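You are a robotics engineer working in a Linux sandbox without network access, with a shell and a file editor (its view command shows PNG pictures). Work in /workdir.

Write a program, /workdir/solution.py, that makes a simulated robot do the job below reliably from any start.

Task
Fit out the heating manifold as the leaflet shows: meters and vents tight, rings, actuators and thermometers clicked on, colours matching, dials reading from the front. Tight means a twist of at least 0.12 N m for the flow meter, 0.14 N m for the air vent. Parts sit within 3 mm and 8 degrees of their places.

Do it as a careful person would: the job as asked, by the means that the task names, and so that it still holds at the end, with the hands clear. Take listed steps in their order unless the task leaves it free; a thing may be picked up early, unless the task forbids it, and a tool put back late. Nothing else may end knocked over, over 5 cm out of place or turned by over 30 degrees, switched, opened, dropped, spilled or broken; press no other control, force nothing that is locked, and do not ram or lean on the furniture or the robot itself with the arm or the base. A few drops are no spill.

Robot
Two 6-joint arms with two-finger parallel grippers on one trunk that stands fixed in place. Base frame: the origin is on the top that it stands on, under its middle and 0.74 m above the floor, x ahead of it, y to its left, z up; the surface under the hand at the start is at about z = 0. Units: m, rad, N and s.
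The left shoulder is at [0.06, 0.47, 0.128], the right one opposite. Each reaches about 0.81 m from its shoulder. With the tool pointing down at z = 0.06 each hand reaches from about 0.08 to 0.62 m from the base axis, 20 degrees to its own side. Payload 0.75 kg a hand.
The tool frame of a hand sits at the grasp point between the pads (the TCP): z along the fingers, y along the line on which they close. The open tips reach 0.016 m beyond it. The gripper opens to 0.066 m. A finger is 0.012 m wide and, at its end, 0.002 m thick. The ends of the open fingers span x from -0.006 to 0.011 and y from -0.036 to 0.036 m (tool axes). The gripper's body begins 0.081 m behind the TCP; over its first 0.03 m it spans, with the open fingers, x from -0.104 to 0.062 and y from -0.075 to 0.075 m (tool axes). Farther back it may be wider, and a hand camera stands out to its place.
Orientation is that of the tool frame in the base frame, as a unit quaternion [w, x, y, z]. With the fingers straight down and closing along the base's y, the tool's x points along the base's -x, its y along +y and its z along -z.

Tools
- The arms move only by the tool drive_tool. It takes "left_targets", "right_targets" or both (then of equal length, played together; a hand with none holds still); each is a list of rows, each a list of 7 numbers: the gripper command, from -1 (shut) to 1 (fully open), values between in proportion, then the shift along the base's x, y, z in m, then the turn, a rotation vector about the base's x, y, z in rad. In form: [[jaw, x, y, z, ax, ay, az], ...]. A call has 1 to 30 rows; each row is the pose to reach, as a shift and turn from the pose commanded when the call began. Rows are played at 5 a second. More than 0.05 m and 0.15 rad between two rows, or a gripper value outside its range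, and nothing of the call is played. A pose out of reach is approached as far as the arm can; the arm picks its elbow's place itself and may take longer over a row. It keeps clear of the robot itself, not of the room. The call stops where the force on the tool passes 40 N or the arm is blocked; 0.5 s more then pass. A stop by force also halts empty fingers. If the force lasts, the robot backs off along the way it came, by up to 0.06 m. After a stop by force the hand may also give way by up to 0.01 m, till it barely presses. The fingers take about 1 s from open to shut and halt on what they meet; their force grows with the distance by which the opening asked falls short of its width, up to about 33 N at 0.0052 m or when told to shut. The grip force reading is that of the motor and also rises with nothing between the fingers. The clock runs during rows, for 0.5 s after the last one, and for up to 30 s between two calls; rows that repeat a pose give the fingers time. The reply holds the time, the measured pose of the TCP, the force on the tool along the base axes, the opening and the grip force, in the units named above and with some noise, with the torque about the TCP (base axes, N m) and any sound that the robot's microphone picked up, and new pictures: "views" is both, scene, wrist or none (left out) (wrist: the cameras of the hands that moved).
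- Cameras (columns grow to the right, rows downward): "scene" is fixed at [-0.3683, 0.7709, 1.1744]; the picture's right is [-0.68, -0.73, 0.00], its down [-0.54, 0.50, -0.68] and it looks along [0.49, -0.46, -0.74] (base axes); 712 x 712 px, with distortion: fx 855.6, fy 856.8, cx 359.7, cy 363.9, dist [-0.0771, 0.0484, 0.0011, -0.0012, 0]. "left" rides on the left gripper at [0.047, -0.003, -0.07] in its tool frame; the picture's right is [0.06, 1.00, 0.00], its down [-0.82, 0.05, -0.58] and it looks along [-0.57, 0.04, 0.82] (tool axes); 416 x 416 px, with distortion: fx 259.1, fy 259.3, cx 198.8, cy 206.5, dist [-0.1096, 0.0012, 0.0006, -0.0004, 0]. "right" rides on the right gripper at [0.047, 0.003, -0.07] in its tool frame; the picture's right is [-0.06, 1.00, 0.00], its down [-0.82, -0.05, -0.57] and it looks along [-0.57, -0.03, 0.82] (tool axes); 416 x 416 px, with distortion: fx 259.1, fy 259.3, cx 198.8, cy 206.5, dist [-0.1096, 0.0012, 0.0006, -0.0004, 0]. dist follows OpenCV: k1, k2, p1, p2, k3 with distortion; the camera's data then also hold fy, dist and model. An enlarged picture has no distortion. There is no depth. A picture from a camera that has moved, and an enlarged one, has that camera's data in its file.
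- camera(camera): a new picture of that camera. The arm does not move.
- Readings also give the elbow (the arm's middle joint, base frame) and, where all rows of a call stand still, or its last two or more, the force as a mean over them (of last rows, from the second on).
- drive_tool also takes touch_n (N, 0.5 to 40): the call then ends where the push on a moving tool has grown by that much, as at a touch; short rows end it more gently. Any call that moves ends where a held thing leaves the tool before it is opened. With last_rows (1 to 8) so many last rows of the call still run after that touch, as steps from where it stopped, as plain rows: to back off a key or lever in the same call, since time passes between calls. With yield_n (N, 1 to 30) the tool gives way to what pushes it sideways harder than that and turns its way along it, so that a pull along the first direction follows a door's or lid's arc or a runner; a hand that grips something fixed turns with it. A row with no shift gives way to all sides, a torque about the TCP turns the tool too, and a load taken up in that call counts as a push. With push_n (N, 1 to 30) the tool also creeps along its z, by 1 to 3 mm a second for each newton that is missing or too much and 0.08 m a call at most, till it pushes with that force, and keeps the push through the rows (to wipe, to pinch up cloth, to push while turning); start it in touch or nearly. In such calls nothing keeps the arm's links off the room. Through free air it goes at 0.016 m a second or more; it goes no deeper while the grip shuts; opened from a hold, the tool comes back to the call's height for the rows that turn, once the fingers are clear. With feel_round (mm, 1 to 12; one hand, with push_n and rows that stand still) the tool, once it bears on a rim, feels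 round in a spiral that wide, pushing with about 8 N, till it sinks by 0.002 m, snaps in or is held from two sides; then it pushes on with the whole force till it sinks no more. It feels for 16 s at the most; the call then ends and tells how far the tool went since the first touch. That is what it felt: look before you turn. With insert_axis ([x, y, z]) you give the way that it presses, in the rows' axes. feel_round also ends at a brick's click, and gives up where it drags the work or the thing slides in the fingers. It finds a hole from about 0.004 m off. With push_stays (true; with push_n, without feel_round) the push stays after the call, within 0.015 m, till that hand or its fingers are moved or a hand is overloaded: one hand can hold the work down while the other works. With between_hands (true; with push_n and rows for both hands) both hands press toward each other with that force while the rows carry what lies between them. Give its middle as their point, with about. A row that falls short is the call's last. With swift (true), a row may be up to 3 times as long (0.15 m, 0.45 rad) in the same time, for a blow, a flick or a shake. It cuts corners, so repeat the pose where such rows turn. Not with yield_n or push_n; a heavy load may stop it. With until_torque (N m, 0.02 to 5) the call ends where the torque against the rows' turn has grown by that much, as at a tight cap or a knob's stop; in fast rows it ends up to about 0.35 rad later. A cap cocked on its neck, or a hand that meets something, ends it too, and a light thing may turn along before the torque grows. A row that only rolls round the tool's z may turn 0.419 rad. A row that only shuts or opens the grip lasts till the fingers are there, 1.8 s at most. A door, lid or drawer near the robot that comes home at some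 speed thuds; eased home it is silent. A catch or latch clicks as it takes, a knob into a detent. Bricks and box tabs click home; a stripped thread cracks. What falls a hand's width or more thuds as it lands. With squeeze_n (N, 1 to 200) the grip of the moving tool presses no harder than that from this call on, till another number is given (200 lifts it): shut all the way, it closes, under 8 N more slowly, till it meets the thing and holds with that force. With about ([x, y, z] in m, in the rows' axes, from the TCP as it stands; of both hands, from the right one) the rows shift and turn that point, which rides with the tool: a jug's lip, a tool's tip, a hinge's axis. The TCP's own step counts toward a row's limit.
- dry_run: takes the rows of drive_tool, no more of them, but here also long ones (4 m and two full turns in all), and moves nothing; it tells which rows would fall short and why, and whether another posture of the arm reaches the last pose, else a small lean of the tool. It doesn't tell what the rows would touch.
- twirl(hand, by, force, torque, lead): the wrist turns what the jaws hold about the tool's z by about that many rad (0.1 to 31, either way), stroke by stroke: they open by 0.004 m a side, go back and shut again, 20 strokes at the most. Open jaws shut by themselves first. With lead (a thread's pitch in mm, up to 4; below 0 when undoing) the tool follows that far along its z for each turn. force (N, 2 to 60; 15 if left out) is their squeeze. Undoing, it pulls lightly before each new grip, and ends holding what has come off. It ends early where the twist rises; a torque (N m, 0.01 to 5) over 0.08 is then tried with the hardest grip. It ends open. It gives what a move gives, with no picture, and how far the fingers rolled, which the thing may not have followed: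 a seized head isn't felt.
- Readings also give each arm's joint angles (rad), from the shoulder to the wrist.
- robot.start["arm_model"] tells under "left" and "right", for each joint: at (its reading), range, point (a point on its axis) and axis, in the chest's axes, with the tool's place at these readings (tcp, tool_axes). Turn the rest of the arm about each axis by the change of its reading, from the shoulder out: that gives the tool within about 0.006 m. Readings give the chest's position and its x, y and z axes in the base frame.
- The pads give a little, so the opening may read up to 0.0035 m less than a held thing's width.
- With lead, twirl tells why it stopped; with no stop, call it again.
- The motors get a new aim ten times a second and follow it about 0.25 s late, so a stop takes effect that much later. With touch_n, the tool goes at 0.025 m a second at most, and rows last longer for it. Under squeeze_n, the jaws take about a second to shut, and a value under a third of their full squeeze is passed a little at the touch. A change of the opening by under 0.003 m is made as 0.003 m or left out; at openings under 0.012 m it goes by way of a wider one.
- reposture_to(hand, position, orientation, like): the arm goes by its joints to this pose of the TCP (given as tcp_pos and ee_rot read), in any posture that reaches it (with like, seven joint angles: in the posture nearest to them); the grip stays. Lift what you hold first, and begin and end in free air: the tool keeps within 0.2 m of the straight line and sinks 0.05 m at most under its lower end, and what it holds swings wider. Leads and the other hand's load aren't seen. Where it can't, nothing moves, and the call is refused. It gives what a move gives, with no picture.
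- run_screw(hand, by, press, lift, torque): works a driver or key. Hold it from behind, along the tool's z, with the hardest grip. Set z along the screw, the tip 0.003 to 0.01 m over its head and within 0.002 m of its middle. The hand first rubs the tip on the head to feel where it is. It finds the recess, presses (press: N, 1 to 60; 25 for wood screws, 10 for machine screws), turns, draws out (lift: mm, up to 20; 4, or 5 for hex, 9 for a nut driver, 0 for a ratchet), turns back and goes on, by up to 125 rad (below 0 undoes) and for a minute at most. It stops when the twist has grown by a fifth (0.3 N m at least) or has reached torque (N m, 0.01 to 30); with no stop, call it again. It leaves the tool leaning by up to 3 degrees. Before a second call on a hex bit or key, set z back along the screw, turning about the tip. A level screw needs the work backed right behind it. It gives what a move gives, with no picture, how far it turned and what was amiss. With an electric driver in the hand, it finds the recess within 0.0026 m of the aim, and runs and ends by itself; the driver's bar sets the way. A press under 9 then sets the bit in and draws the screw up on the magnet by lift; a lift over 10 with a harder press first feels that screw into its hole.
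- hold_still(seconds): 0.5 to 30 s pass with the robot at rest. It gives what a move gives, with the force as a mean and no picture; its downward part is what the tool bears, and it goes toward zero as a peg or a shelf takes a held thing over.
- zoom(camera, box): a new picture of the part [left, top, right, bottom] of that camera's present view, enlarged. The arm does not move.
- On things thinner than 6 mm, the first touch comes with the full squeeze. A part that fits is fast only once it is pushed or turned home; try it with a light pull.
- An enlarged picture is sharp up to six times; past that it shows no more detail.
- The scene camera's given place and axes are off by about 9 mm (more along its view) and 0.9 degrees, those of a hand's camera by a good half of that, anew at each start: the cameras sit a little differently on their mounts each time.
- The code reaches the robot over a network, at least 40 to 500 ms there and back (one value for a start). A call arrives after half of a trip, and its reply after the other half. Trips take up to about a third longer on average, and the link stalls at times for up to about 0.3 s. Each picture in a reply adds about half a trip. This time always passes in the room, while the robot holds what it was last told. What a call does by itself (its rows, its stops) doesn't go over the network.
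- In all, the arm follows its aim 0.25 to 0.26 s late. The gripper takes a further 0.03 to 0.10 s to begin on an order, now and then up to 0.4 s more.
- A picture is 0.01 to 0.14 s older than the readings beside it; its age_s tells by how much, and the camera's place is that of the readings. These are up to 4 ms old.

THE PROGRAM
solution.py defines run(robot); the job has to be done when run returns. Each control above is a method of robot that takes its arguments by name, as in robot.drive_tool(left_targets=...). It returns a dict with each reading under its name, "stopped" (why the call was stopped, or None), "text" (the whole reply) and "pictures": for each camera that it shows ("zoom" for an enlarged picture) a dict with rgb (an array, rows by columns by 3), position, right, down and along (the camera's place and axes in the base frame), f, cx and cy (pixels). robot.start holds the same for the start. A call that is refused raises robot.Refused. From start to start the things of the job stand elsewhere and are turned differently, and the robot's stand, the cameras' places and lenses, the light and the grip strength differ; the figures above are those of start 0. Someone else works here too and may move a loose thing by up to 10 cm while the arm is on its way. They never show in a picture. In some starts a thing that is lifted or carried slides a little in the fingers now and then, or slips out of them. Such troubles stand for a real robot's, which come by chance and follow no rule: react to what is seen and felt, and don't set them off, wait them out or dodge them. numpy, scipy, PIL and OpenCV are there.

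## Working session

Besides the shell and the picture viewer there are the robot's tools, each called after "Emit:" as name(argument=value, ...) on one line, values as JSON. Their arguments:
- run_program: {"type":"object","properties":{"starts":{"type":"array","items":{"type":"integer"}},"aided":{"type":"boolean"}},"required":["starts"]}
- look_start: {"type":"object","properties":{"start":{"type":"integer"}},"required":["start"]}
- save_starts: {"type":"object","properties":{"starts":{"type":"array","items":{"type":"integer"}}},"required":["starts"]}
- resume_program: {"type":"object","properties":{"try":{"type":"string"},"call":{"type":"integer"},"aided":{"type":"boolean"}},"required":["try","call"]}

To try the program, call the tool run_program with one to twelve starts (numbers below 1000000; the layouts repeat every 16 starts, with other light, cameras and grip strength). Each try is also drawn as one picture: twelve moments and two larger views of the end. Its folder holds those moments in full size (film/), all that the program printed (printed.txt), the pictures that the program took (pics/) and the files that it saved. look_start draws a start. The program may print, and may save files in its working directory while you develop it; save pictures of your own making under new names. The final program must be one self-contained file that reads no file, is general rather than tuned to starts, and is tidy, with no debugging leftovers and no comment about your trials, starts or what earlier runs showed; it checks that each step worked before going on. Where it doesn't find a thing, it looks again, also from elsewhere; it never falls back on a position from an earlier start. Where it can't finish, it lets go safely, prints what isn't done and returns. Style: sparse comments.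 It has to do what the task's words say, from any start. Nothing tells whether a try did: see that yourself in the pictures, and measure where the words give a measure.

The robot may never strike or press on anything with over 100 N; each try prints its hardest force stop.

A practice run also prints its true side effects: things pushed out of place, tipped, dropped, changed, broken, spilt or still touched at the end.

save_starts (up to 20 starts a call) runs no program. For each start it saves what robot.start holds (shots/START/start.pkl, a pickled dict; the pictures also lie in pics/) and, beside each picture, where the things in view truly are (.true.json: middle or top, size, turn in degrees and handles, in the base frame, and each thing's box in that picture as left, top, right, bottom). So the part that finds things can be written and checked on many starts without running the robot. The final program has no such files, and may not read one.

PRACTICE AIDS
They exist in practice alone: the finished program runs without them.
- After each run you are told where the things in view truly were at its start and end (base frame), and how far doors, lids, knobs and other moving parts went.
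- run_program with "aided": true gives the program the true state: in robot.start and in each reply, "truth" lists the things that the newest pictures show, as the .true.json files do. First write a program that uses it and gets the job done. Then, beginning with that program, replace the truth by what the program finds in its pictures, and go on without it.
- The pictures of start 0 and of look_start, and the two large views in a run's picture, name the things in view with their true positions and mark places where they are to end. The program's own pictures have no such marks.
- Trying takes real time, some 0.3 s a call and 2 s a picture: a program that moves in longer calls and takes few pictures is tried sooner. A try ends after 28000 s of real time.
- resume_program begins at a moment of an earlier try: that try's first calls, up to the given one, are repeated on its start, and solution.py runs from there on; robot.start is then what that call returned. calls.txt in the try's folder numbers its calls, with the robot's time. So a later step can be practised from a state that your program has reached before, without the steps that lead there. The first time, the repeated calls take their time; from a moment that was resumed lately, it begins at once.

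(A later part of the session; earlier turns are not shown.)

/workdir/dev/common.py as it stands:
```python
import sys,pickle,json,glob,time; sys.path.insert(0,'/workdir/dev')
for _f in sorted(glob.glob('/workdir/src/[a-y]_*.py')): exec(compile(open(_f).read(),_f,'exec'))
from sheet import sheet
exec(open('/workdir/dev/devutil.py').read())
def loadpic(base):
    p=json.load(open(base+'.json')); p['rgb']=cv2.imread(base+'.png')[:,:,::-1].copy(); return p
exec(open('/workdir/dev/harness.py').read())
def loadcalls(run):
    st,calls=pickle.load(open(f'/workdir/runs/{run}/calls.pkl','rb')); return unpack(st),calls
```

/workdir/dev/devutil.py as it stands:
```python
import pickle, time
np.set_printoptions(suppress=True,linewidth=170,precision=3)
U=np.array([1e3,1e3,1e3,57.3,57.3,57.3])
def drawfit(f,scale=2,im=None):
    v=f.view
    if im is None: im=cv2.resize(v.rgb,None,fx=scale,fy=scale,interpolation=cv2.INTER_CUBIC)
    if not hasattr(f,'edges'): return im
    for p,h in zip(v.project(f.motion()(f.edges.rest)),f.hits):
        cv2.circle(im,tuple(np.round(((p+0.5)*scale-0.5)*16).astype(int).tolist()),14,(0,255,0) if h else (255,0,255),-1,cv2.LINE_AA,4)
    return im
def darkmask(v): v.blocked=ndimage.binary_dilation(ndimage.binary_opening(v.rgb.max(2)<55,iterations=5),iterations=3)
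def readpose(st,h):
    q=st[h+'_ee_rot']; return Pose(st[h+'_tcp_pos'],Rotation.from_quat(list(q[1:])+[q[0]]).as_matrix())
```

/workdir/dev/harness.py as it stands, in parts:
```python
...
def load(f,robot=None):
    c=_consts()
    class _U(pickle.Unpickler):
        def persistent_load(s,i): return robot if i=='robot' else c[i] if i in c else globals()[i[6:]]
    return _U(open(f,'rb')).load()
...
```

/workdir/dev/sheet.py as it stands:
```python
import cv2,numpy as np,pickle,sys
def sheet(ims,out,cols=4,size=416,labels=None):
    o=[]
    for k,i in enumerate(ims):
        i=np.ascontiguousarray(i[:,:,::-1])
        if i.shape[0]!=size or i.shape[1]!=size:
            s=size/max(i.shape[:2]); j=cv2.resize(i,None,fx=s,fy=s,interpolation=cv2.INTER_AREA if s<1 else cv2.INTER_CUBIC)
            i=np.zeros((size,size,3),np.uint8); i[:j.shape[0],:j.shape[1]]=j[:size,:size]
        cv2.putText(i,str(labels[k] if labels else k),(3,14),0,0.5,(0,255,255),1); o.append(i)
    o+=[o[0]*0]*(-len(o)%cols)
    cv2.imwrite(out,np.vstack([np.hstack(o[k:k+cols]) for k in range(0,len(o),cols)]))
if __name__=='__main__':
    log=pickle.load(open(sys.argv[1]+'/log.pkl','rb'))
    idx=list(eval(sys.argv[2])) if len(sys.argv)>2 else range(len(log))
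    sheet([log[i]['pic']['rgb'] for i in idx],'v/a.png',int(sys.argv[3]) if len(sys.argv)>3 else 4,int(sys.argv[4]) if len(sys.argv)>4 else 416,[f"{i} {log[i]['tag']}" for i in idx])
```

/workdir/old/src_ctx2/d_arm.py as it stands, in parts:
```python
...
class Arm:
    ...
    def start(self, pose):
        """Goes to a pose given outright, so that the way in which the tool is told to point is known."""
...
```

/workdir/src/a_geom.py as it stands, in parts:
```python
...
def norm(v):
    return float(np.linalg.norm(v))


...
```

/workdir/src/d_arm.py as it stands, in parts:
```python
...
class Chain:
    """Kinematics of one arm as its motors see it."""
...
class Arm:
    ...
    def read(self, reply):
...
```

Emit:
run_program(starts=[1001,1002,1003,1004,1005,1006,1007,1008,1009,1010,1011,1012], aided=true)

```text
start 1001: the program ran to its end; ended at 2312 s after 1481 calls; force stops 0; side effects: none; picture: runs/034_start1001/film.png
truly, at the start (base frame, m): lock collar middle [0.027, 0.254, 0.006], turned -130.0 degrees; lock collar middle [0.275, 0.22, 0.006], turned 87.0 degrees; lock collar middle [0.162, 0.147, 0.006], turned 173.0 degrees; lock collar middle [0.202, 0.463, 0.006], turned 153.0 degrees; flow meter middle [0.42, 0.414, 0.05], turned -76.0 degrees; valve adapter ring middle [0.172, -0.259, 0.006], turned -89.0 degrees; yellow actuator middle [0.139, -0.323, 0.026], turned -66.0 degrees; flow meter middle [0.434, 0.363, 0.05], turned -76.0 degrees; valve adapter ring middle [0.236, -0.29, 0.006], turned -116.0 degrees; green actuator middle [0.366, -0.276, 0.026], turned -76.0 degrees; flow meter middle [0.447, 0.311, 0.05], turned -76.0 degrees; valve adapter ring middle [0.303, -0.254, 0.006], turned -92.0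 degrees; orange actuator middle [0.299, -0.47, 0.021], turned 61.0 degrees; flow meter middle [0.46, 0.26, 0.05], turned -76.0 degrees; valve adapter ring middle [0.308, -0.349, 0.006], turned -110.0 degrees; purple actuator middle [0.392, -0.394, 0.026], turned -121.0 degrees
truly, at the end (base frame, m): lock collar middle [0.355, -0.007, 0.09], turned -131.0 degrees; lock collar middle [0.354, -0.063, 0.09], turned -75.0 degrees; lock collar middle [0.355, -0.118, 0.09], turned 17.0 degrees; lock collar middle [0.355, 0.048, 0.09], turned 61.0 degrees; flow meter middle [0.355, 0.048, 0.092], turned -159.0 degrees; yellow actuator middle [0.27, 0.048, 0.092], turned -104.0 degrees; flow meter middle [0.355, -0.007, 0.092], turned -110.0 degrees; green actuator middle [0.27, -0.008, 0.092], turned -30.0 degrees; flow meter middle [0.355, -0.063, 0.092], turned -92.0 degrees; orange actuator middle [0.27, -0.063, 0.092], turned 46.0 degrees; flow meter middle [0.355, -0.118, 0.092], turned 139.0 degrees; purple actuator middle [0.27, -0.118, 0.092], turned -76.0 degrees; air vent middle [0.27, -0.173, 0.089], turned 105.0 degrees; red thermometer middle [0.355, 0.105, 0.078], turned -90.0 degrees; air vent middle [0.355, -0.173, 0.089], turned 140.0 degrees; blue thermometer middle [0.27, 0.105, 0.078], turned -90.0 degrees
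calls 1481 pics 282 sim 2311s real 2147s cpu 125s mishaps 5

start 1002: the program ran to its end; ended at 1494 s after 1196 calls; force stops 0; side effects: none; picture: runs/034_start1002/film.png
truly, at the start (base frame, m): lock collar middle [0.132, 0.29, 0.006], turned 100.0 degrees; lock collar middle [0.151, 0.08, 0.006], turned 166.0 degrees; lock collar middle [0.239, 0.393, 0.006], turned 17.0 degrees; lock collar middle [0.428, 0.162, 0.006], turned -99.0 degrees; flow meter middle [0.417, 0.499, 0.05], turned -87.0 degrees; valve adapter ring middle [0.143, -0.109, 0.006], turned -58.0 degrees; yellow actuator middle [0.262, -0.39, 0.026], turned -94.0 degrees; flow meter middle [0.42, 0.446, 0.05], turned -87.0 degrees; valve adapter ring middle [0.168, -0.301, 0.006], turned -51.0 degrees; green actuator middle [0.447, -0.21, 0.026], turned -61.0 degrees; flow meter middle [0.422, 0.393, 0.05], turned -87.0 degrees; valve adapter ring middle [0.307, -0.205, 0.006], turned -89.0 degrees; orange actuator middle [0.42, -0.401, 0.026], turned -86.0 degrees; flow meter middle [0.425, 0.34, 0.05], turned -87.0 degrees; valve adapter ring middle [0.298, -0.281, 0.006], turned 94.0 degrees; purple actuator middle [0.426, -0.318, 0.026], turned -89.0 degrees
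truly, at the end (base frame, m): lock collar middle [0.354, 0.043, 0.09], turned 54.0 degrees; lock collar middle [0.354, -0.068, 0.09], turned -179.0 degrees; lock collar middle [0.354, 0.098, 0.09], turned -57.0 degrees; lock collar middle [0.355, -0.013, 0.09], turned 112.0 degrees; flow meter middle [0.355, 0.098, 0.092], turned -174.0 degrees; yellow actuator middle [0.27, 0.098, 0.092], turned -49.0 degrees; flow meter middle [0.355, 0.043, 0.092], turned 79.0 degrees; green actuator middle [0.27, 0.043, 0.092], turned -31.0 degrees; flow meter middle [0.355, -0.012, 0.092], turned -148.0 degrees; orange actuator middle [0.27, -0.012, 0.092], turned -42.0 degrees; flow meter middle [0.355, -0.067, 0.092], turned 168.0 degrees; purple actuator middle [0.27, -0.067, 0.092], turned -59.0 degrees; air vent middle [0.27, -0.123, 0.089], turned -9.0 degrees; red thermometer middle [0.355, 0.155, 0.078], turned -90.0 degrees; air vent middle [0.355, -0.123, 0.089], turned 93.0 degrees; blue thermometer middle [0.27, 0.155, 0.078], turned -90.0 degrees
calls 1196 pics 206 sim 1494s real 1468s cpu 91s mishaps 0

start 1003: the program ran to its end; ended at 1459 s after 1304 calls; force stops 0; side effects: none; picture: runs/034_start1003/film.png
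truly, at the start (base frame, m): lock collar middle [0.161, 0.255, 0.006], turned 46.0 degrees; lock collar middle [0.604, 0.357, 0.006], turned 56.0 degrees; lock collar middle [0.467, 0.549, 0.006], turned -64.0 degrees; lock collar middle [0.16, -0.06, 0.006], turned 22.0 degrees; flow meter middle [0.376, 0.463, 0.05], turned -100.0 degrees; valve adapter ring middle [0.201, -0.214, 0.006], turned -104.0 degrees; yellow actuator middle [0.137, -0.253, 0.026], turned -80.0 degrees; flow meter middle [0.367, 0.411, 0.05], turned -100.0 degrees; valve adapter ring middle [0.241, -0.305, 0.006], turned -98.0 degrees; green actuator middle [0.425, -0.221, 0.021], turned 137.0 degrees; flow meter middle [0.358, 0.359, 0.05], turned -100.0 degrees; valve adapter ring middle [0.305, -0.208, 0.006], turned -75.0 degrees; orange actuator middle [0.269, -0.396, 0.026], turned -95.0 degrees; flow meter middle [0.349, 0.307, 0.05], turned -100.0 degrees; valve adapter ring middle [0.34, -0.285, 0.006], turned -90.0 degrees; purple actuator middle [0.4, -0.344, 0.026], turned -86.0 degrees
truly, at the end (base frame, m): lock collar middle [0.355, -0.013, 0.09], turned -29.0 degrees; lock collar middle [0.355, 0.042, 0.09], turned -156.0 degrees; lock collar middle [0.355, 0.098, 0.09], turned -167.0 degrees; lock collar middle [0.354, -0.068, 0.09], turned 21.0 degrees; flow meter middle [0.355, 0.098, 0.092], turned 173.0 degrees; yellow actuator middle [0.27, 0.098, 0.092], turned -95.0 degrees; flow meter middle [0.355, 0.043, 0.092], turned 98.0 degrees; green actuator middle [0.27, 0.043, 0.092], turned 45.0 degrees; flow meter middle [0.355, -0.012, 0.092], turned 96.0 degrees; orange actuator middle [0.27, -0.012, 0.092], turned -66.0 degrees; flow meter middle [0.355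, -0.067, 0.092], turned 159.0 degrees; purple actuator middle [0.27, -0.067, 0.092], turned -56.0 degrees; air vent middle [0.27, -0.123, 0.089], turned 83.0 degrees; red thermometer middle [0.355, 0.155, 0.078], turned -91.0 degrees; air vent middle [0.355, -0.123, 0.089], turned 81.0 degrees; blue thermometer middle [0.27, 0.155, 0.078], turned -91.0 degrees
calls 1304 pics 223 sim 1459s real 1514s cpu 109s mishaps 1

start 1004: the program ran to its end; ended at 1764 s after 1369 calls; force stops 0; side effects: none; picture: runs/034_start1004/film.png
truly, at the start (base frame, m): lock collar middle [0.429, 0.314, 0.006], turned 157.0 degrees; lock collar middle [0.436, 0.501, 0.006], turned 114.0 degrees; lock collar middle [0.187, 0.393, 0.006], turned -11.0 degrees; lock collar middle [0.166, 0.275, 0.006], turned 2.0 degrees; flow meter middle [0.32, 0.404, 0.05], turned -83.0 degrees; valve adapter ring middle [0.247, -0.252, 0.006], turned -82.0 degrees; yellow actuator middle [0.23, -0.455, 0.026], turned -115.0 degrees; flow meter middle [0.326, 0.352, 0.05], turned -83.0 degrees; valve adapter ring middle [0.181, -0.357, 0.006], turned 108.0 degrees; green actuator middle [0.404, -0.25, 0.026], turned -76.0 degrees; flow meter middle [0.333, 0.299, 0.05], turned -83.0 degrees; valve adapter ring middle [0.36, -0.319, 0.006], turned -117.0 degrees; orange actuator middle [0.447, -0.329, 0.021], turned -60.0 degrees; flow meter middle [0.339, 0.247, 0.05], turned -83.0 degrees; valve adapter ring middle [0.26, -0.312, 0.006], turned -98.0 degrees; purple actuator middle [0.307, -0.404, 0.026], turned -105.0 degrees
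truly, at the end (base frame, m): lock collar middle [0.355, -0.063, 0.09], turned -56.0 degrees; lock collar middle [0.354, 0.048, 0.09], turned 8.0 degrees; lock collar middle [0.355, -0.008, 0.09], turned -162.0 degrees; lock collar middle [0.355, -0.118, 0.09], turned -179.0 degrees; flow meter middle [0.355, 0.048, 0.092], turned 174.0 degrees; valve adapter ring middle [0.27, 0.048, 0.068], turned -83.0 degrees; yellow actuator middle [0.27, 0.048, 0.092], turned -160.0 degrees; flow meter middle [0.355, -0.007, 0.092], turned -113.0 degrees; green actuator middle [0.27, -0.007, 0.092], turned 15.0 degrees; flow meter middle [0.355, -0.062, 0.092], turned 97.0 degrees; orange actuator middle [0.27, -0.062, 0.092], turned 30.0 degrees; flow meter middle [0.355, -0.117, 0.092], turned 157.0 degrees; purple actuator middle [0.27, -0.117, 0.092], turned -60.0 degrees; air vent middle [0.27, -0.173, 0.089], turned 85.0 degrees; red thermometer middle [0.355, 0.105, 0.078], turned -90.0 degrees; air vent middle [0.355, -0.173, 0.089], turned 127.0 degrees
calls 1369 pics 228 sim 1764s real 1728s cpu 116s mishaps 1

start 1005: the program ran to its end; ended at 1390 s after 1130 calls; force stops 1, the hardest at 40 N; side effects: none; picture: runs/034_start1005/film.png
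truly, at the start (base frame, m): lock collar middle [0.44, 0.226, 0.006], turned 83.0 degrees; lock collar middle [0.468, 0.572, 0.006], turned 81.0 degrees; lock collar middle [0.388, 0.631, 0.006], turned -78.0 degrees; lock collar middle [0.431, 0.483, 0.006], turned -88.0 degrees; flow meter middle [0.34, 0.523, 0.05], turned -94.0 degrees; valve adapter ring middle [0.197, -0.185, 0.006], turned -94.0 degrees; yellow actuator middle [0.179, -0.318, 0.026], turned -89.0 degrees; flow meter middle [0.337, 0.47, 0.05], turned -94.0 degrees; valve adapter ring middle [0.223, -0.258, 0.006], turned -96.0 degrees; green actuator middle [0.431, -0.171, 0.026], turned -117.0 degrees; flow meter middle [0.333, 0.417, 0.05], turned -94.0 degrees; valve adapter ring middle [0.288, -0.188, 0.006], turned -109.0 degrees; orange actuator middle [0.271, -0.36, 0.026], turned -115.0 degrees; flow meter middle [0.33, 0.364, 0.05], turned -94.0 degrees; valve adapter ring middle [0.313, -0.26, 0.006], turned -109.0 degrees; purple actuator middle [0.464, -0.245, 0.026], turned -54.0 degrees
truly, at the end (base frame, m): lock collar middle [0.354, -0.017, 0.09], turned 113.0 degrees; lock collar middle [0.355, 0.093, 0.09], turned -54.0 degrees; lock collar middle [0.355, 0.148, 0.09], turned 163.0 degrees; lock collar middle [0.355, 0.038, 0.09], turned 137.0 degrees; flow meter middle [0.355, 0.148, 0.092], turned 168.0 degrees; yellow actuator middle [0.27, 0.148, 0.092], turned 15.0 degrees; flow meter middle [0.355, 0.093, 0.092], turned 100.0 degrees; green actuator middle [0.27, 0.092, 0.092], turned -102.0 degrees; flow meter middle [0.355, 0.038, 0.092], turned -148.0 degrees; orange actuator middle [0.27, 0.038, 0.092], turned -86.0 degrees; flow meter middle [0.355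, -0.017, 0.092], turned 11.0 degrees; purple actuator middle [0.27, -0.018, 0.092], turned -23.0 degrees; air vent middle [0.27, -0.073, 0.089], turned -48.0 degrees; red thermometer middle [0.355, 0.205, 0.078], turned -91.0 degrees; air vent middle [0.355, -0.073, 0.089], turned 122.0 degrees; blue thermometer middle [0.27, 0.205, 0.079], turned -91.0 degrees
calls 1130 pics 217 sim 1390s real 1420s cpu 107s mishaps 0

start 1006: the program ran to its end; ended at 1986 s after 1387 calls; force stops 0; side effects: none; picture: runs/034_start1006/film.png
truly, at the start (base frame, m): lock collar middle [0.25, 0.434, 0.006], turned 3.0 degrees; lock collar middle [0.136, 0.193, 0.006], turned -180.0 degrees; lock collar middle [0.463, 0.15, 0.006], turned 161.0 degrees; lock collar middle [0.103, 0.343, 0.006], turned -121.0 degrees; flow meter middle [0.489, 0.4, 0.05], turned -95.0 degrees; valve adapter ring middle [0.14, -0.255, 0.006], turned -117.0 degrees; yellow actuator middle [0.161, -0.344, 0.021], turned 145.0 degrees; flow meter middle [0.484, 0.347, 0.05], turned -95.0 degrees; valve adapter ring middle [0.238, -0.328, 0.006], turned -124.0 degrees; green actuator middle [0.382, -0.264, 0.026], turned -76.0 degrees; flow meter middle [0.48, 0.294, 0.05], turned -95.0 degrees; valve adapter ring middle [0.316, -0.287, 0.006], turned -80.0 degrees; orange actuator middle [0.354, -0.466, 0.021], turned -175.0 degrees; flow meter middle [0.475, 0.241, 0.05], turned -95.0 degrees; valve adapter ring middle [0.241, -0.256, 0.006], turned -74.0 degrees; purple actuator middle [0.422, -0.376, 0.026], turned -112.0 degrees
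truly, at the end (base frame, m): lock collar middle [0.354, 0.048, 0.09], turned -72.0 degrees; lock collar middle [0.355, -0.118, 0.09], turned 165.0 degrees; lock collar middle [0.355, -0.062, 0.09], turned -6.0 degrees; lock collar middle [0.356, -0.008, 0.09], turned 135.0 degrees; flow meter middle [0.355, 0.048, 0.092], turned 160.0 degrees; yellow actuator middle [0.27, 0.048, 0.092], turned -131.0 degrees; flow meter middle [0.355, -0.007, 0.092], turned 85.0 degrees; green actuator middle [0.27, -0.007, 0.092], turned -62.0 degrees; flow meter middle [0.355, -0.062, 0.092], turned 136.0 degrees; orange actuator middle [0.27, -0.062, 0.092], turned 16.0 degrees; flow meter middle [0.355, -0.117, 0.092], turned 167.0 degrees; purple actuator middle [0.27, -0.117, 0.092], turned -22.0 degrees; air vent middle [0.27, -0.173, 0.089], turned 71.0 degrees; red thermometer middle [0.355, 0.105, 0.078], turned -91.0 degrees; air vent middle [0.355, -0.173, 0.089], turned 103.0 degrees; blue thermometer middle [0.27, 0.105, 0.078], turned -91.0 degrees
calls 1387 pics 238 sim 1986s real 1916s cpu 115s mishaps 0

start 1007: the program ran to its end; ended at 1636 s after 1199 calls; force stops 0; side effects: none; picture: runs/034_start1007/film.png
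truly, at the start (base frame, m): lock collar middle [0.425, 0.602, 0.006], turned 156.0 degrees; lock collar middle [0.488, 0.385, 0.006], turned 40.0 degrees; lock collar middle [0.333, 0.613, 0.006], turned 149.0 degrees; lock collar middle [0.162, 0.155, 0.006], turned -97.0 degrees; flow meter middle [0.389, 0.481, 0.05], turned -126.0 degrees; valve adapter ring middle [0.153, -0.108, 0.006], turned -124.0 degrees; yellow actuator middle [0.127, -0.317, 0.026], turned -86.0 degrees; flow meter middle [0.358, 0.438, 0.05], turned -126.0 degrees; valve adapter ring middle [0.188, -0.221, 0.006], turned -125.0 degrees; green actuator middle [0.368, -0.159, 0.026], turned -94.0 degrees; flow meter middle [0.327, 0.396, 0.05], turned -126.0 degrees; valve adapter ring middle [0.297, -0.168, 0.006], turned -127.0 degrees; orange actuator middle [0.447, -0.329, 0.026], turned -66.0 degrees; flow meter middle [0.296, 0.353, 0.05], turned -126.0 degrees; valve adapter ring middle [0.286, -0.289, 0.006], turned -57.0 degrees; purple actuator middle [0.371, -0.27, 0.026], turned -95.0 degrees
truly, at the end (base frame, m): lock collar middle [0.354, 0.093, 0.09], turned 21.0 degrees; lock collar middle [0.355, 0.038, 0.09], turned -80.0 degrees; lock collar middle [0.354, 0.148, 0.09], turned -32.0 degrees; lock collar middle [0.355, -0.017, 0.09], turned -158.0 degrees; flow meter middle [0.355, 0.148, 0.092], turned 156.0 degrees; yellow actuator middle [0.27, 0.147, 0.092], turned 48.0 degrees; flow meter middle [0.355, 0.093, 0.092], turned 99.0 degrees; green actuator middle [0.27, 0.092, 0.092], turned -80.0 degrees; flow meter middle [0.355, 0.038, 0.092], turned 88.0 degrees; orange actuator middle [0.27, 0.037, 0.092], turned -20.0 degrees; flow meter middle [0.355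, -0.017, 0.092], turned 18.0 degrees; purple actuator middle [0.27, -0.017, 0.092], turned -63.0 degrees; air vent middle [0.27, -0.073, 0.089], turned -66.0 degrees; red thermometer middle [0.355, 0.205, 0.078], turned -90.0 degrees; air vent middle [0.355, -0.073, 0.089], turned 58.0 degrees; blue thermometer middle [0.27, 0.205, 0.079], turned -90.0 degrees
calls 1199 pics 229 sim 1635s real 1641s cpu 120s mishaps 1

start 1008: the program ran to its end; ended at 1708 s after 1121 calls; force stops 0; side effects: none; picture: runs/034_start1008/film.png
truly, at the start (base frame, m): lock collar middle [0.21, 0.491, 0.006], turned 7.0 degrees; lock collar middle [0.506, 0.5, 0.006], turned 38.0 degrees; lock collar middle [0.073, 0.188, 0.006], turned 140.0 degrees; lock collar middle [0.163, 0.338, 0.006], turned -123.0 degrees; flow meter middle [0.337, 0.561, 0.05], turned -77.0 degrees; valve adapter ring middle [0.129, -0.108, 0.006], turned -89.0 degrees; yellow actuator middle [0.168, -0.322, 0.021], turned -29.0 degrees; flow meter middle [0.349, 0.509, 0.05], turned -77.0 degrees; valve adapter ring middle [0.177, -0.246, 0.006], turned -111.0 degrees; green actuator middle [0.405, -0.174, 0.026], turned -85.0 degrees; flow meter middle [0.36, 0.457, 0.05], turned -77.0 degrees; valve adapter ring middle [0.328, -0.179, 0.006], turned -124.0 degrees; orange actuator middle [0.446, -0.318, 0.026], turned -118.0 degrees; flow meter middle [0.372, 0.406, 0.05], turned -77.0 degrees; valve adapter ring middle [0.25, -0.255, 0.006], turned -63.0 degrees; purple actuator middle [0.47, -0.181, 0.026], turned -75.0 degrees
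truly, at the end (base frame, m): lock collar middle [0.354, 0.093, 0.09], turned -113.0 degrees; lock collar middle [0.355, 0.147, 0.09], turned -52.0 degrees; lock collar middle [0.354, -0.018, 0.09], turned 65.0 degrees; lock collar middle [0.355, 0.037, 0.09], turned 162.0 degrees; flow meter middle [0.355, 0.147, 0.092], turned 178.0 degrees; yellow actuator middle [0.27, 0.148, 0.092], turned 16.0 degrees; flow meter middle [0.355, 0.093, 0.092], turned 102.0 degrees; green actuator middle [0.27, 0.092, 0.092], turned -70.0 degrees; flow meter middle [0.355, 0.037, 0.092], turned -153.0 degrees; orange actuator middle [0.27, 0.037, 0.092], turned -72.0 degrees; flow meter middle [0.355, -0.018, 0.092], turned 18.0 degrees; purple actuator middle [0.27, -0.017, 0.092], turned -44.0 degrees; air vent middle [0.27, -0.073, 0.089], turned -41.0 degrees; red thermometer middle [0.355, 0.205, 0.078], turned -90.0 degrees; air vent middle [0.355, -0.073, 0.089], turned 36.0 degrees; blue thermometer middle [0.27, 0.205, 0.078], turned -90.0 degrees
calls 1121 pics 194 sim 1707s real 1627s cpu 93s mishaps 1

start 1009: the program ran to its end; ended at 6543 s after 3467 calls; force stops 0; side effects: none; picture: runs/034_start1009/film.png
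truly, at the start (base frame, m): lock collar middle [0.201, 0.228, 0.006], turned -72.0 degrees; lock collar middle [0.142, -0.04, 0.006], turned 150.0 degrees; lock collar middle [0.181, 0.465, 0.006], turned 98.0 degrees; lock collar middle [0.159, 0.372, 0.006], turned 152.0 degrees; flow meter middle [0.402, 0.392, 0.05], turned -91.0 degrees; valve adapter ring middle [0.166, -0.173, 0.006], turned -106.0 degrees; yellow actuator middle [0.127, -0.296, 0.026], turned -128.0 degrees; flow meter middle [0.401, 0.339, 0.05], turned -91.0 degrees; valve adapter ring middle [0.222, -0.308, 0.006], turned -74.0 degrees; green actuator middle [0.38, -0.289, 0.021], turned -179.0 degrees; flow meter middle [0.4, 0.286, 0.05], turned -91.0 degrees; valve adapter ring middle [0.31, -0.269, 0.006], turned -71.0 degrees; orange actuator middle [0.226, -0.427, 0.026], turned -98.0 degrees; flow meter middle [0.399, 0.233, 0.05], turned -91.0 degrees; valve adapter ring middle [0.309, -0.328, 0.006], turned -75.0 degrees; purple actuator middle [0.335, -0.406, 0.026], turned -87.0 degrees
truly, at the end (base frame, m): lock collar middle [0.355, -0.063, 0.09], turned -148.0 degrees; lock collar middle [0.355, -0.117, 0.09], turned 165.0 degrees; lock collar middle [0.181, 0.465, 0.006], turned 98.0 degrees; lock collar middle [0.355, -0.007, 0.09], turned 17.0 degrees; flow meter middle [0.355, 0.048, 0.092], turned -161.0 degrees; yellow actuator middle [0.27, 0.048, 0.092], turned 142.0 degrees; flow meter middle [0.355, -0.007, 0.092], turned -136.0 degrees; green actuator middle [0.27, -0.007, 0.092], turned -15.0 degrees; flow meter middle [0.355, -0.062, 0.092], turned -75.0 degrees; orange actuator middle [0.27, -0.062, 0.092], turned -53.0 degrees; flow meter middle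 [0.355, -0.117, 0.092], turned -168.0 degrees; purple actuator middle [0.27, -0.117, 0.092], turned -42.0 degrees; air vent middle [0.27, -0.173, 0.089], turned 117.0 degrees; red thermometer middle [0.355, 0.105, 0.078], turned -90.0 degrees; air vent middle [0.355, -0.173, 0.089], turned 179.0 degrees; blue thermometer middle [0.27, 0.105, 0.078], turned -90.0 degrees
calls 3467 pics 1264 sim 6542s real 5266s cpu 534s mishaps 24 NOT DONE lock collar for yellow NOT DONE lock collar for yellow

start 1010: the program ran to its end; ended at 1893 s after 1391 calls; force stops 0; side effects: none; picture: runs/034_start1010/film.png
truly, at the start (base frame, m): lock collar middle [0.263, 0.373, 0.006], turned 156.0 degrees; lock collar middle [0.259, 0.269, 0.006], turned -166.0 degrees; lock collar middle [0.197, 0.245, 0.006], turned -73.0 degrees; lock collar middle [0.189, 0.533, 0.006], turned 108.0 degrees; flow meter middle [0.414, 0.468, 0.05], turned -91.0 degrees; valve adapter ring middle [0.178, -0.217, 0.006], turned -99.0 degrees; yellow actuator middle [0.13, -0.297, 0.026], turned -125.0 degrees; flow meter middle [0.414, 0.415, 0.05], turned -91.0 degrees; valve adapter ring middle [0.276, -0.345, 0.006], turned -88.0 degrees; green actuator middle [0.376, -0.218, 0.021], turned 11.0 degrees; flow meter middle [0.413, 0.362, 0.05], turned -91.0 degrees; valve adapter ring middle [0.269, -0.21, 0.006], turned -80.0 degrees; orange actuator middle [0.372, -0.404, 0.021], turned 59.0 degrees; flow meter middle [0.412, 0.309, 0.05], turned -91.0 degrees; valve adapter ring middle [0.305, -0.275, 0.006], turned -110.0 degrees; purple actuator middle [0.393, -0.29, 0.026], turned -105.0 degrees
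truly, at the end (base frame, m): lock collar middle [0.355, 0.043, 0.09], turned 73.0 degrees; lock collar middle [0.355, -0.068, 0.09], turned 105.0 degrees; lock collar middle [0.355, -0.012, 0.09], turned -164.0 degrees; lock collar middle [0.356, 0.097, 0.09], turned -51.0 degrees; flow meter middle [0.355, 0.097, 0.092], turned 180.0 degrees; yellow actuator middle [0.27, 0.097, 0.092], turned -140.0 degrees; flow meter middle [0.355, 0.043, 0.092], turned -136.0 degrees; green actuator middle [0.27, 0.043, 0.092], turned -73.0 degrees; flow meter middle [0.355, -0.012, 0.092], turned 83.0 degrees; orange actuator middle [0.27, -0.012, 0.092], turned 65.0 degrees; flow meter middle [0.355, -0.068, 0.092], turned 59.0 degrees; purple actuator middle [0.27, -0.068, 0.092], turned -76.0 degrees; air vent middle [0.27, -0.123, 0.089], turned 62.0 degrees; red thermometer middle [0.355, 0.155, 0.078], turned -90.0 degrees; air vent middle [0.355, -0.123, 0.089], turned 73.0 degrees; blue thermometer middle [0.27, 0.155, 0.078], turned -90.0 degrees
calls 1391 pics 267 sim 1892s real 1836s cpu 123s mishaps 1

start 1011: the program ran to its end; ended at 1421 s after 1129 calls; force stops 0; side effects: none; picture: runs/034_start1011/film.png
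truly, at the start (base frame, m): lock collar middle [0.449, 0.44, 0.006], turned 16.0 degrees; lock collar middle [0.188, 0.312, 0.006], turned -124.0 degrees; lock collar middle [0.364, 0.141, 0.006], turned 166.0 degrees; lock collar middle [0.23, 0.525, 0.006], turned 46.0 degrees; flow meter middle [0.335, 0.449, 0.05], turned -85.0 degrees; valve adapter ring middle [0.082, -0.102, 0.006], turned -140.0 degrees; yellow actuator middle [0.076, -0.321, 0.026], turned -108.0 degrees; flow meter middle [0.34, 0.396, 0.05], turned -85.0 degrees; valve adapter ring middle [0.188, -0.259, 0.006], turned -106.0 degrees; green actuator middle [0.353, -0.227, 0.026], turned -126.0 degrees; flow meter middle [0.345, 0.344, 0.05], turned -85.0 degrees; valve adapter ring middle [0.229, -0.202, 0.006], turned -97.0 degrees; orange actuator middle [0.177, -0.36, 0.026], turned -96.0 degrees; flow meter middle [0.35, 0.291, 0.05], turned -85.0 degrees; valve adapter ring middle [0.155, -0.19, 0.006], turned -119.0 degrees; purple actuator middle [0.372, -0.301, 0.026], turned -75.0 degrees
truly, at the end (base frame, m): lock collar middle [0.305, -0.012, 0.09], turned -119.0 degrees; lock collar middle [0.306, -0.067, 0.09], turned -138.0 degrees; lock collar middle [0.304, 0.098, 0.09], turned -150.0 degrees; lock collar middle [0.304, 0.043, 0.09], turned -89.0 degrees; flow meter middle [0.305, 0.098, 0.092], turned 171.0 degrees; yellow actuator middle [0.22, 0.098, 0.092], turned 103.0 degrees; flow meter middle [0.305, 0.043, 0.092], turned -115.0 degrees; green actuator middle [0.22, 0.042, 0.092], turned -143.0 degrees; flow meter middle [0.305, -0.012, 0.092], turned -159.0 degrees; orange actuator middle [0.22, -0.013, 0.092], turned -81.0 degrees; flow meter middle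 [0.305, -0.067, 0.092], turned -93.0 degrees; purple actuator middle [0.22, -0.068, 0.092], turned -45.0 degrees; air vent middle [0.22, -0.123, 0.089], turned -6.0 degrees; red thermometer middle [0.305, 0.155, 0.078], turned -90.0 degrees; air vent middle [0.305, -0.123, 0.089], turned -145.0 degrees; blue thermometer middle [0.22, 0.155, 0.078], turned -90.0 degrees
calls 1129 pics 204 sim 1421s real 1474s cpu 114s mishaps 1

start 1012: the program ran to its end; ended at 1750 s after 1383 calls; force stops 0; side effects: none; picture: runs/034_start1012/film.png
truly, at the start (base frame, m): lock collar middle [0.524, 0.462, 0.006], turned 42.0 degrees; lock collar middle [0.173, 0.29, 0.006], turned 76.0 degrees; lock collar middle [0.191, 0.146, 0.006], turned 160.0 degrees; lock collar middle [0.061, 0.308, 0.006], turned -129.0 degrees; flow meter middle [0.357, 0.435, 0.05], turned -108.0 degrees; valve adapter ring middle [0.167, -0.209, 0.006], turned -96.0 degrees; yellow actuator middle [0.209, -0.406, 0.026], turned -97.0 degrees; flow meter middle [0.341, 0.384, 0.05], turned -108.0 degrees; valve adapter ring middle [0.189, -0.314, 0.006], turned -115.0 degrees; green actuator middle [0.377, -0.279, 0.026], turned -78.0 degrees; flow meter middle [0.325, 0.334, 0.05], turned -108.0 degrees; valve adapter ring middle [0.314, -0.287, 0.006], turned -86.0 degrees; orange actuator middle [0.37, -0.438, 0.026], turned -108.0 degrees; flow meter middle [0.308, 0.284, 0.05], turned -108.0 degrees; valve adapter ring middle [0.317, -0.361, 0.006], turned -72.0 degrees; purple actuator middle [0.46, -0.374, 0.026], turned -75.0 degrees
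truly, at the end (base frame, m): lock collar middle [0.355, 0.047, 0.09], turned -48.0 degrees; lock collar middle [0.356, -0.063, 0.09], turned 60.0 degrees; lock collar middle [0.355, -0.118, 0.09], turned 174.0 degrees; lock collar middle [0.355, -0.007, 0.09], turned 134.0 degrees; flow meter middle [0.355, 0.047, 0.092], turned 164.0 degrees; yellow actuator middle [0.27, 0.048, 0.092], turned -46.0 degrees; flow meter middle [0.355, -0.007, 0.092], turned -128.0 degrees; green actuator middle [0.27, -0.007, 0.092], turned -49.0 degrees; flow meter middle [0.355, -0.063, 0.092], turned 162.0 degrees; orange actuator middle [0.27, -0.063, 0.092], turned -48.0 degrees; flow meter middle [0.355, -0.118, 0.092], turned 164.0 degrees; purple actuator middle [0.27, -0.118, 0.092], turned -30.0 degrees; air vent middle [0.27, -0.173, 0.089], turned 65.0 degrees; red thermometer middle [0.355, 0.105, 0.078], turned -90.0 degrees; air vent middle [0.355, -0.173, 0.089], turned 65.0 degrees; blue thermometer middle [0.27, 0.105, 0.078], turned -91.0 degrees
calls 1383 pics 258 sim 1750s real 1724s cpu 122s mishaps 1
```

```bash
cd /workdir; export OMP_NUM_THREADS=1 OPENBLAS_NUM_THREADS=1; grep -E "PRINT|STOPPED|REFUSED" runs/034_*/log.txt | grep -v 1009/ | cut -c10-190; grep -c permits runs/034_*/log.txt | tr '\n' ' ' | sed 's/runs.034_start//g; s/.log.txt//g'; python - <<'E'
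exec(open('/workdir/dev/common.py').read())
R=[]
for s in range(100,180):
    st=pickle.load(open(f'shots/{s}/start.pkl','rb')); sh=[Chain(st['arm_model'][n],st['chest position']).shoulder for n in('left','right')]
    seen={}
    for f in glob.glob(f'shots/{s}/pics/*.true.json'):
        T=json.load(open(f)); T=T['things'] if isinstance(T,dict) else T
        for t in T:
            if 'centre' in t and any(k in t['name'] for k in('collar','ring','actuator')): seen[tuple(np.round(t['centre'],3))]=t['name']
    for p,n in seen.items(): R.append((round(min(norm((np.array(p)-x)[:2]) for x in sh),3),s,s%16,n.split()[-1],[float(x) for x in p[:2]]))
    if s<104: print(sh)
R.sort(); print(len(R)); [print(r) for r in R[:28]]
E
```

```text
start1001/log.txt:[982 1467s] PRINT Trying again after: the hand did not get to the lock collar
start1001/log.txt:[1096 1655s] PRINT Trying again after: the lock collar caught on the rim
start1001/log.txt:[1138 1722s] PRINT Trying again after: the lock collar stuck on its way
start1001/log.txt:[1272 1961s] PRINT Trying again after: the adapter ring stuck on its way
start1001/log.txt:[1320 2037s] PRINT Trying again after: the yellow actuator is not where it was seen
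start1003/log.txt:[1014 1187s] PRINT Trying again after: the adapter ring is not where it was seen
start1004/log.txt:[881 1059s] PRINT Trying again after: the lock collar is not where it was seen
start1005/log.txt:[1043 1269s] STOPPED: stopped in row 4 (right hand): the force on the tool passed its limit at 40 N (the readings are from after the stop); the commanded pose is n
start1007/log.txt:[861 1174s] PRINT Trying again after: the lock collar is not where it was seen
start1008/log.txt:[891 1375s] PRINT Trying again after: the adapter ring is not where it was seen
start1010/log.txt:[1049 1388s] PRINT Trying again after: the lock collar is not where it was seen
start1011/log.txt:[1025 1277s] PRINT Trying again after: the green actuator is not where it was seen
start1012/log.txt:[1184 1500s] STOPPED: stopped in row 7 (right hand): the held thing left the tool; the commanded pose is now the measured one
start1012/log.txt:[1184 1500s] PRINT Trying again after: stopped in row 7 (right hand): the held thing left the tool; the commanded pose is now the measured one
1001:133 1002:69 1003:168 1004:136 1005:51 1006:144 1007:85 1008:65 1009:92 1010:127 1011:47 1012:156 [array([0.06 , 0.47 , 0.128]), array([ 0.06 , -0.47 ,  0.128])]
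[array([0.06 , 0.47 , 0.128]), array([ 0.06 , -0.47 ,  0.128])]
[array([0.06 , 0.47 , 0.128]), array([ 0.06 , -0.47 ,  0.128])]
[array([0.06 , 0.47 , 0.128]), array([ 0.06 , -0.47 ,  0.128])]
951
(0.121, 113, 1, 'collar', [0.181, 0.465])
(0.121, 129, 1, 'collar', [0.181, 0.465])
(0.121, 145, 1, 'collar', [0.181, 0.465])
(0.121, 161, 1, 'collar', [0.181, 0.465])
(0.121, 177, 1, 'collar', [0.181, 0.465])
(0.133, 102, 6, 'collar', [0.12, 0.589])
(0.133, 118, 6, 'collar', [0.12, 0.589])
(0.133, 134, 6, 'collar', [0.12, 0.589])
(0.133, 150, 6, 'collar', [0.12, 0.589])
(0.134, 110, 14, 'collar', [0.103, 0.343])
(0.134, 126, 14, 'collar', [0.103, 0.343])
(0.134, 142, 14, 'collar', [0.103, 0.343])
(0.134, 158, 14, 'collar', [0.103, 0.343])
(0.134, 174, 14, 'collar', [0.103, 0.343])
(0.139, 145, 1, 'collar', [0.159, 0.372])
(0.139, 161, 1, 'collar', [0.159, 0.372])
(0.14, 113, 1, 'collar', [0.159, 0.371])
(0.14, 129, 1, 'collar', [0.159, 0.371])
(0.14, 177, 1, 'collar', [0.159, 0.371])
(0.142, 105, 9, 'collar', [0.202, 0.463])
(0.142, 121, 9, 'collar', [0.202, 0.463])
(0.142, 137, 9, 'collar', [0.202, 0.463])
(0.142, 153, 9, 'collar', [0.202, 0.463])
(0.142, 169, 9, 'collar', [0.202, 0.463])
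(0.143, 114, 2, 'collar', [0.189, 0.533])
(0.143, 130, 2, 'collar', [0.189, 0.533])
(0.143, 178, 2, 'collar', [0.189, 0.533])
(0.144, 146, 2, 'collar', [0.189, 0.533])
```

```bash
cd /workdir; ls; ls runs | tail -30; wc -l src/*
```

```text
build.py
dev
exp
old
pics
runs
shots
solution.py
src
start0
v
027_start4
027_start5
027_start7
027_start8
027_start9
028_start0
029_start18
029_start19
029_start20
029_start21
029_start22
029_start23
029_start25
029_start26
029_start27
029_start28
029_start30
029_start31
034_start1001
034_start1002
034_start1003
034_start1004
034_start1005
034_start1006
034_start1007
034_start1008
034_start1009
034_start1010
034_start1011
034_start1012
   256 src/a_geom.py
   232 src/b_fit.py
   145 src/c_models.py
   380 src/d_arm.py
   350 src/e_world.py
   270 src/f_plan.py
   458 src/g_job.py
  2091 total
```

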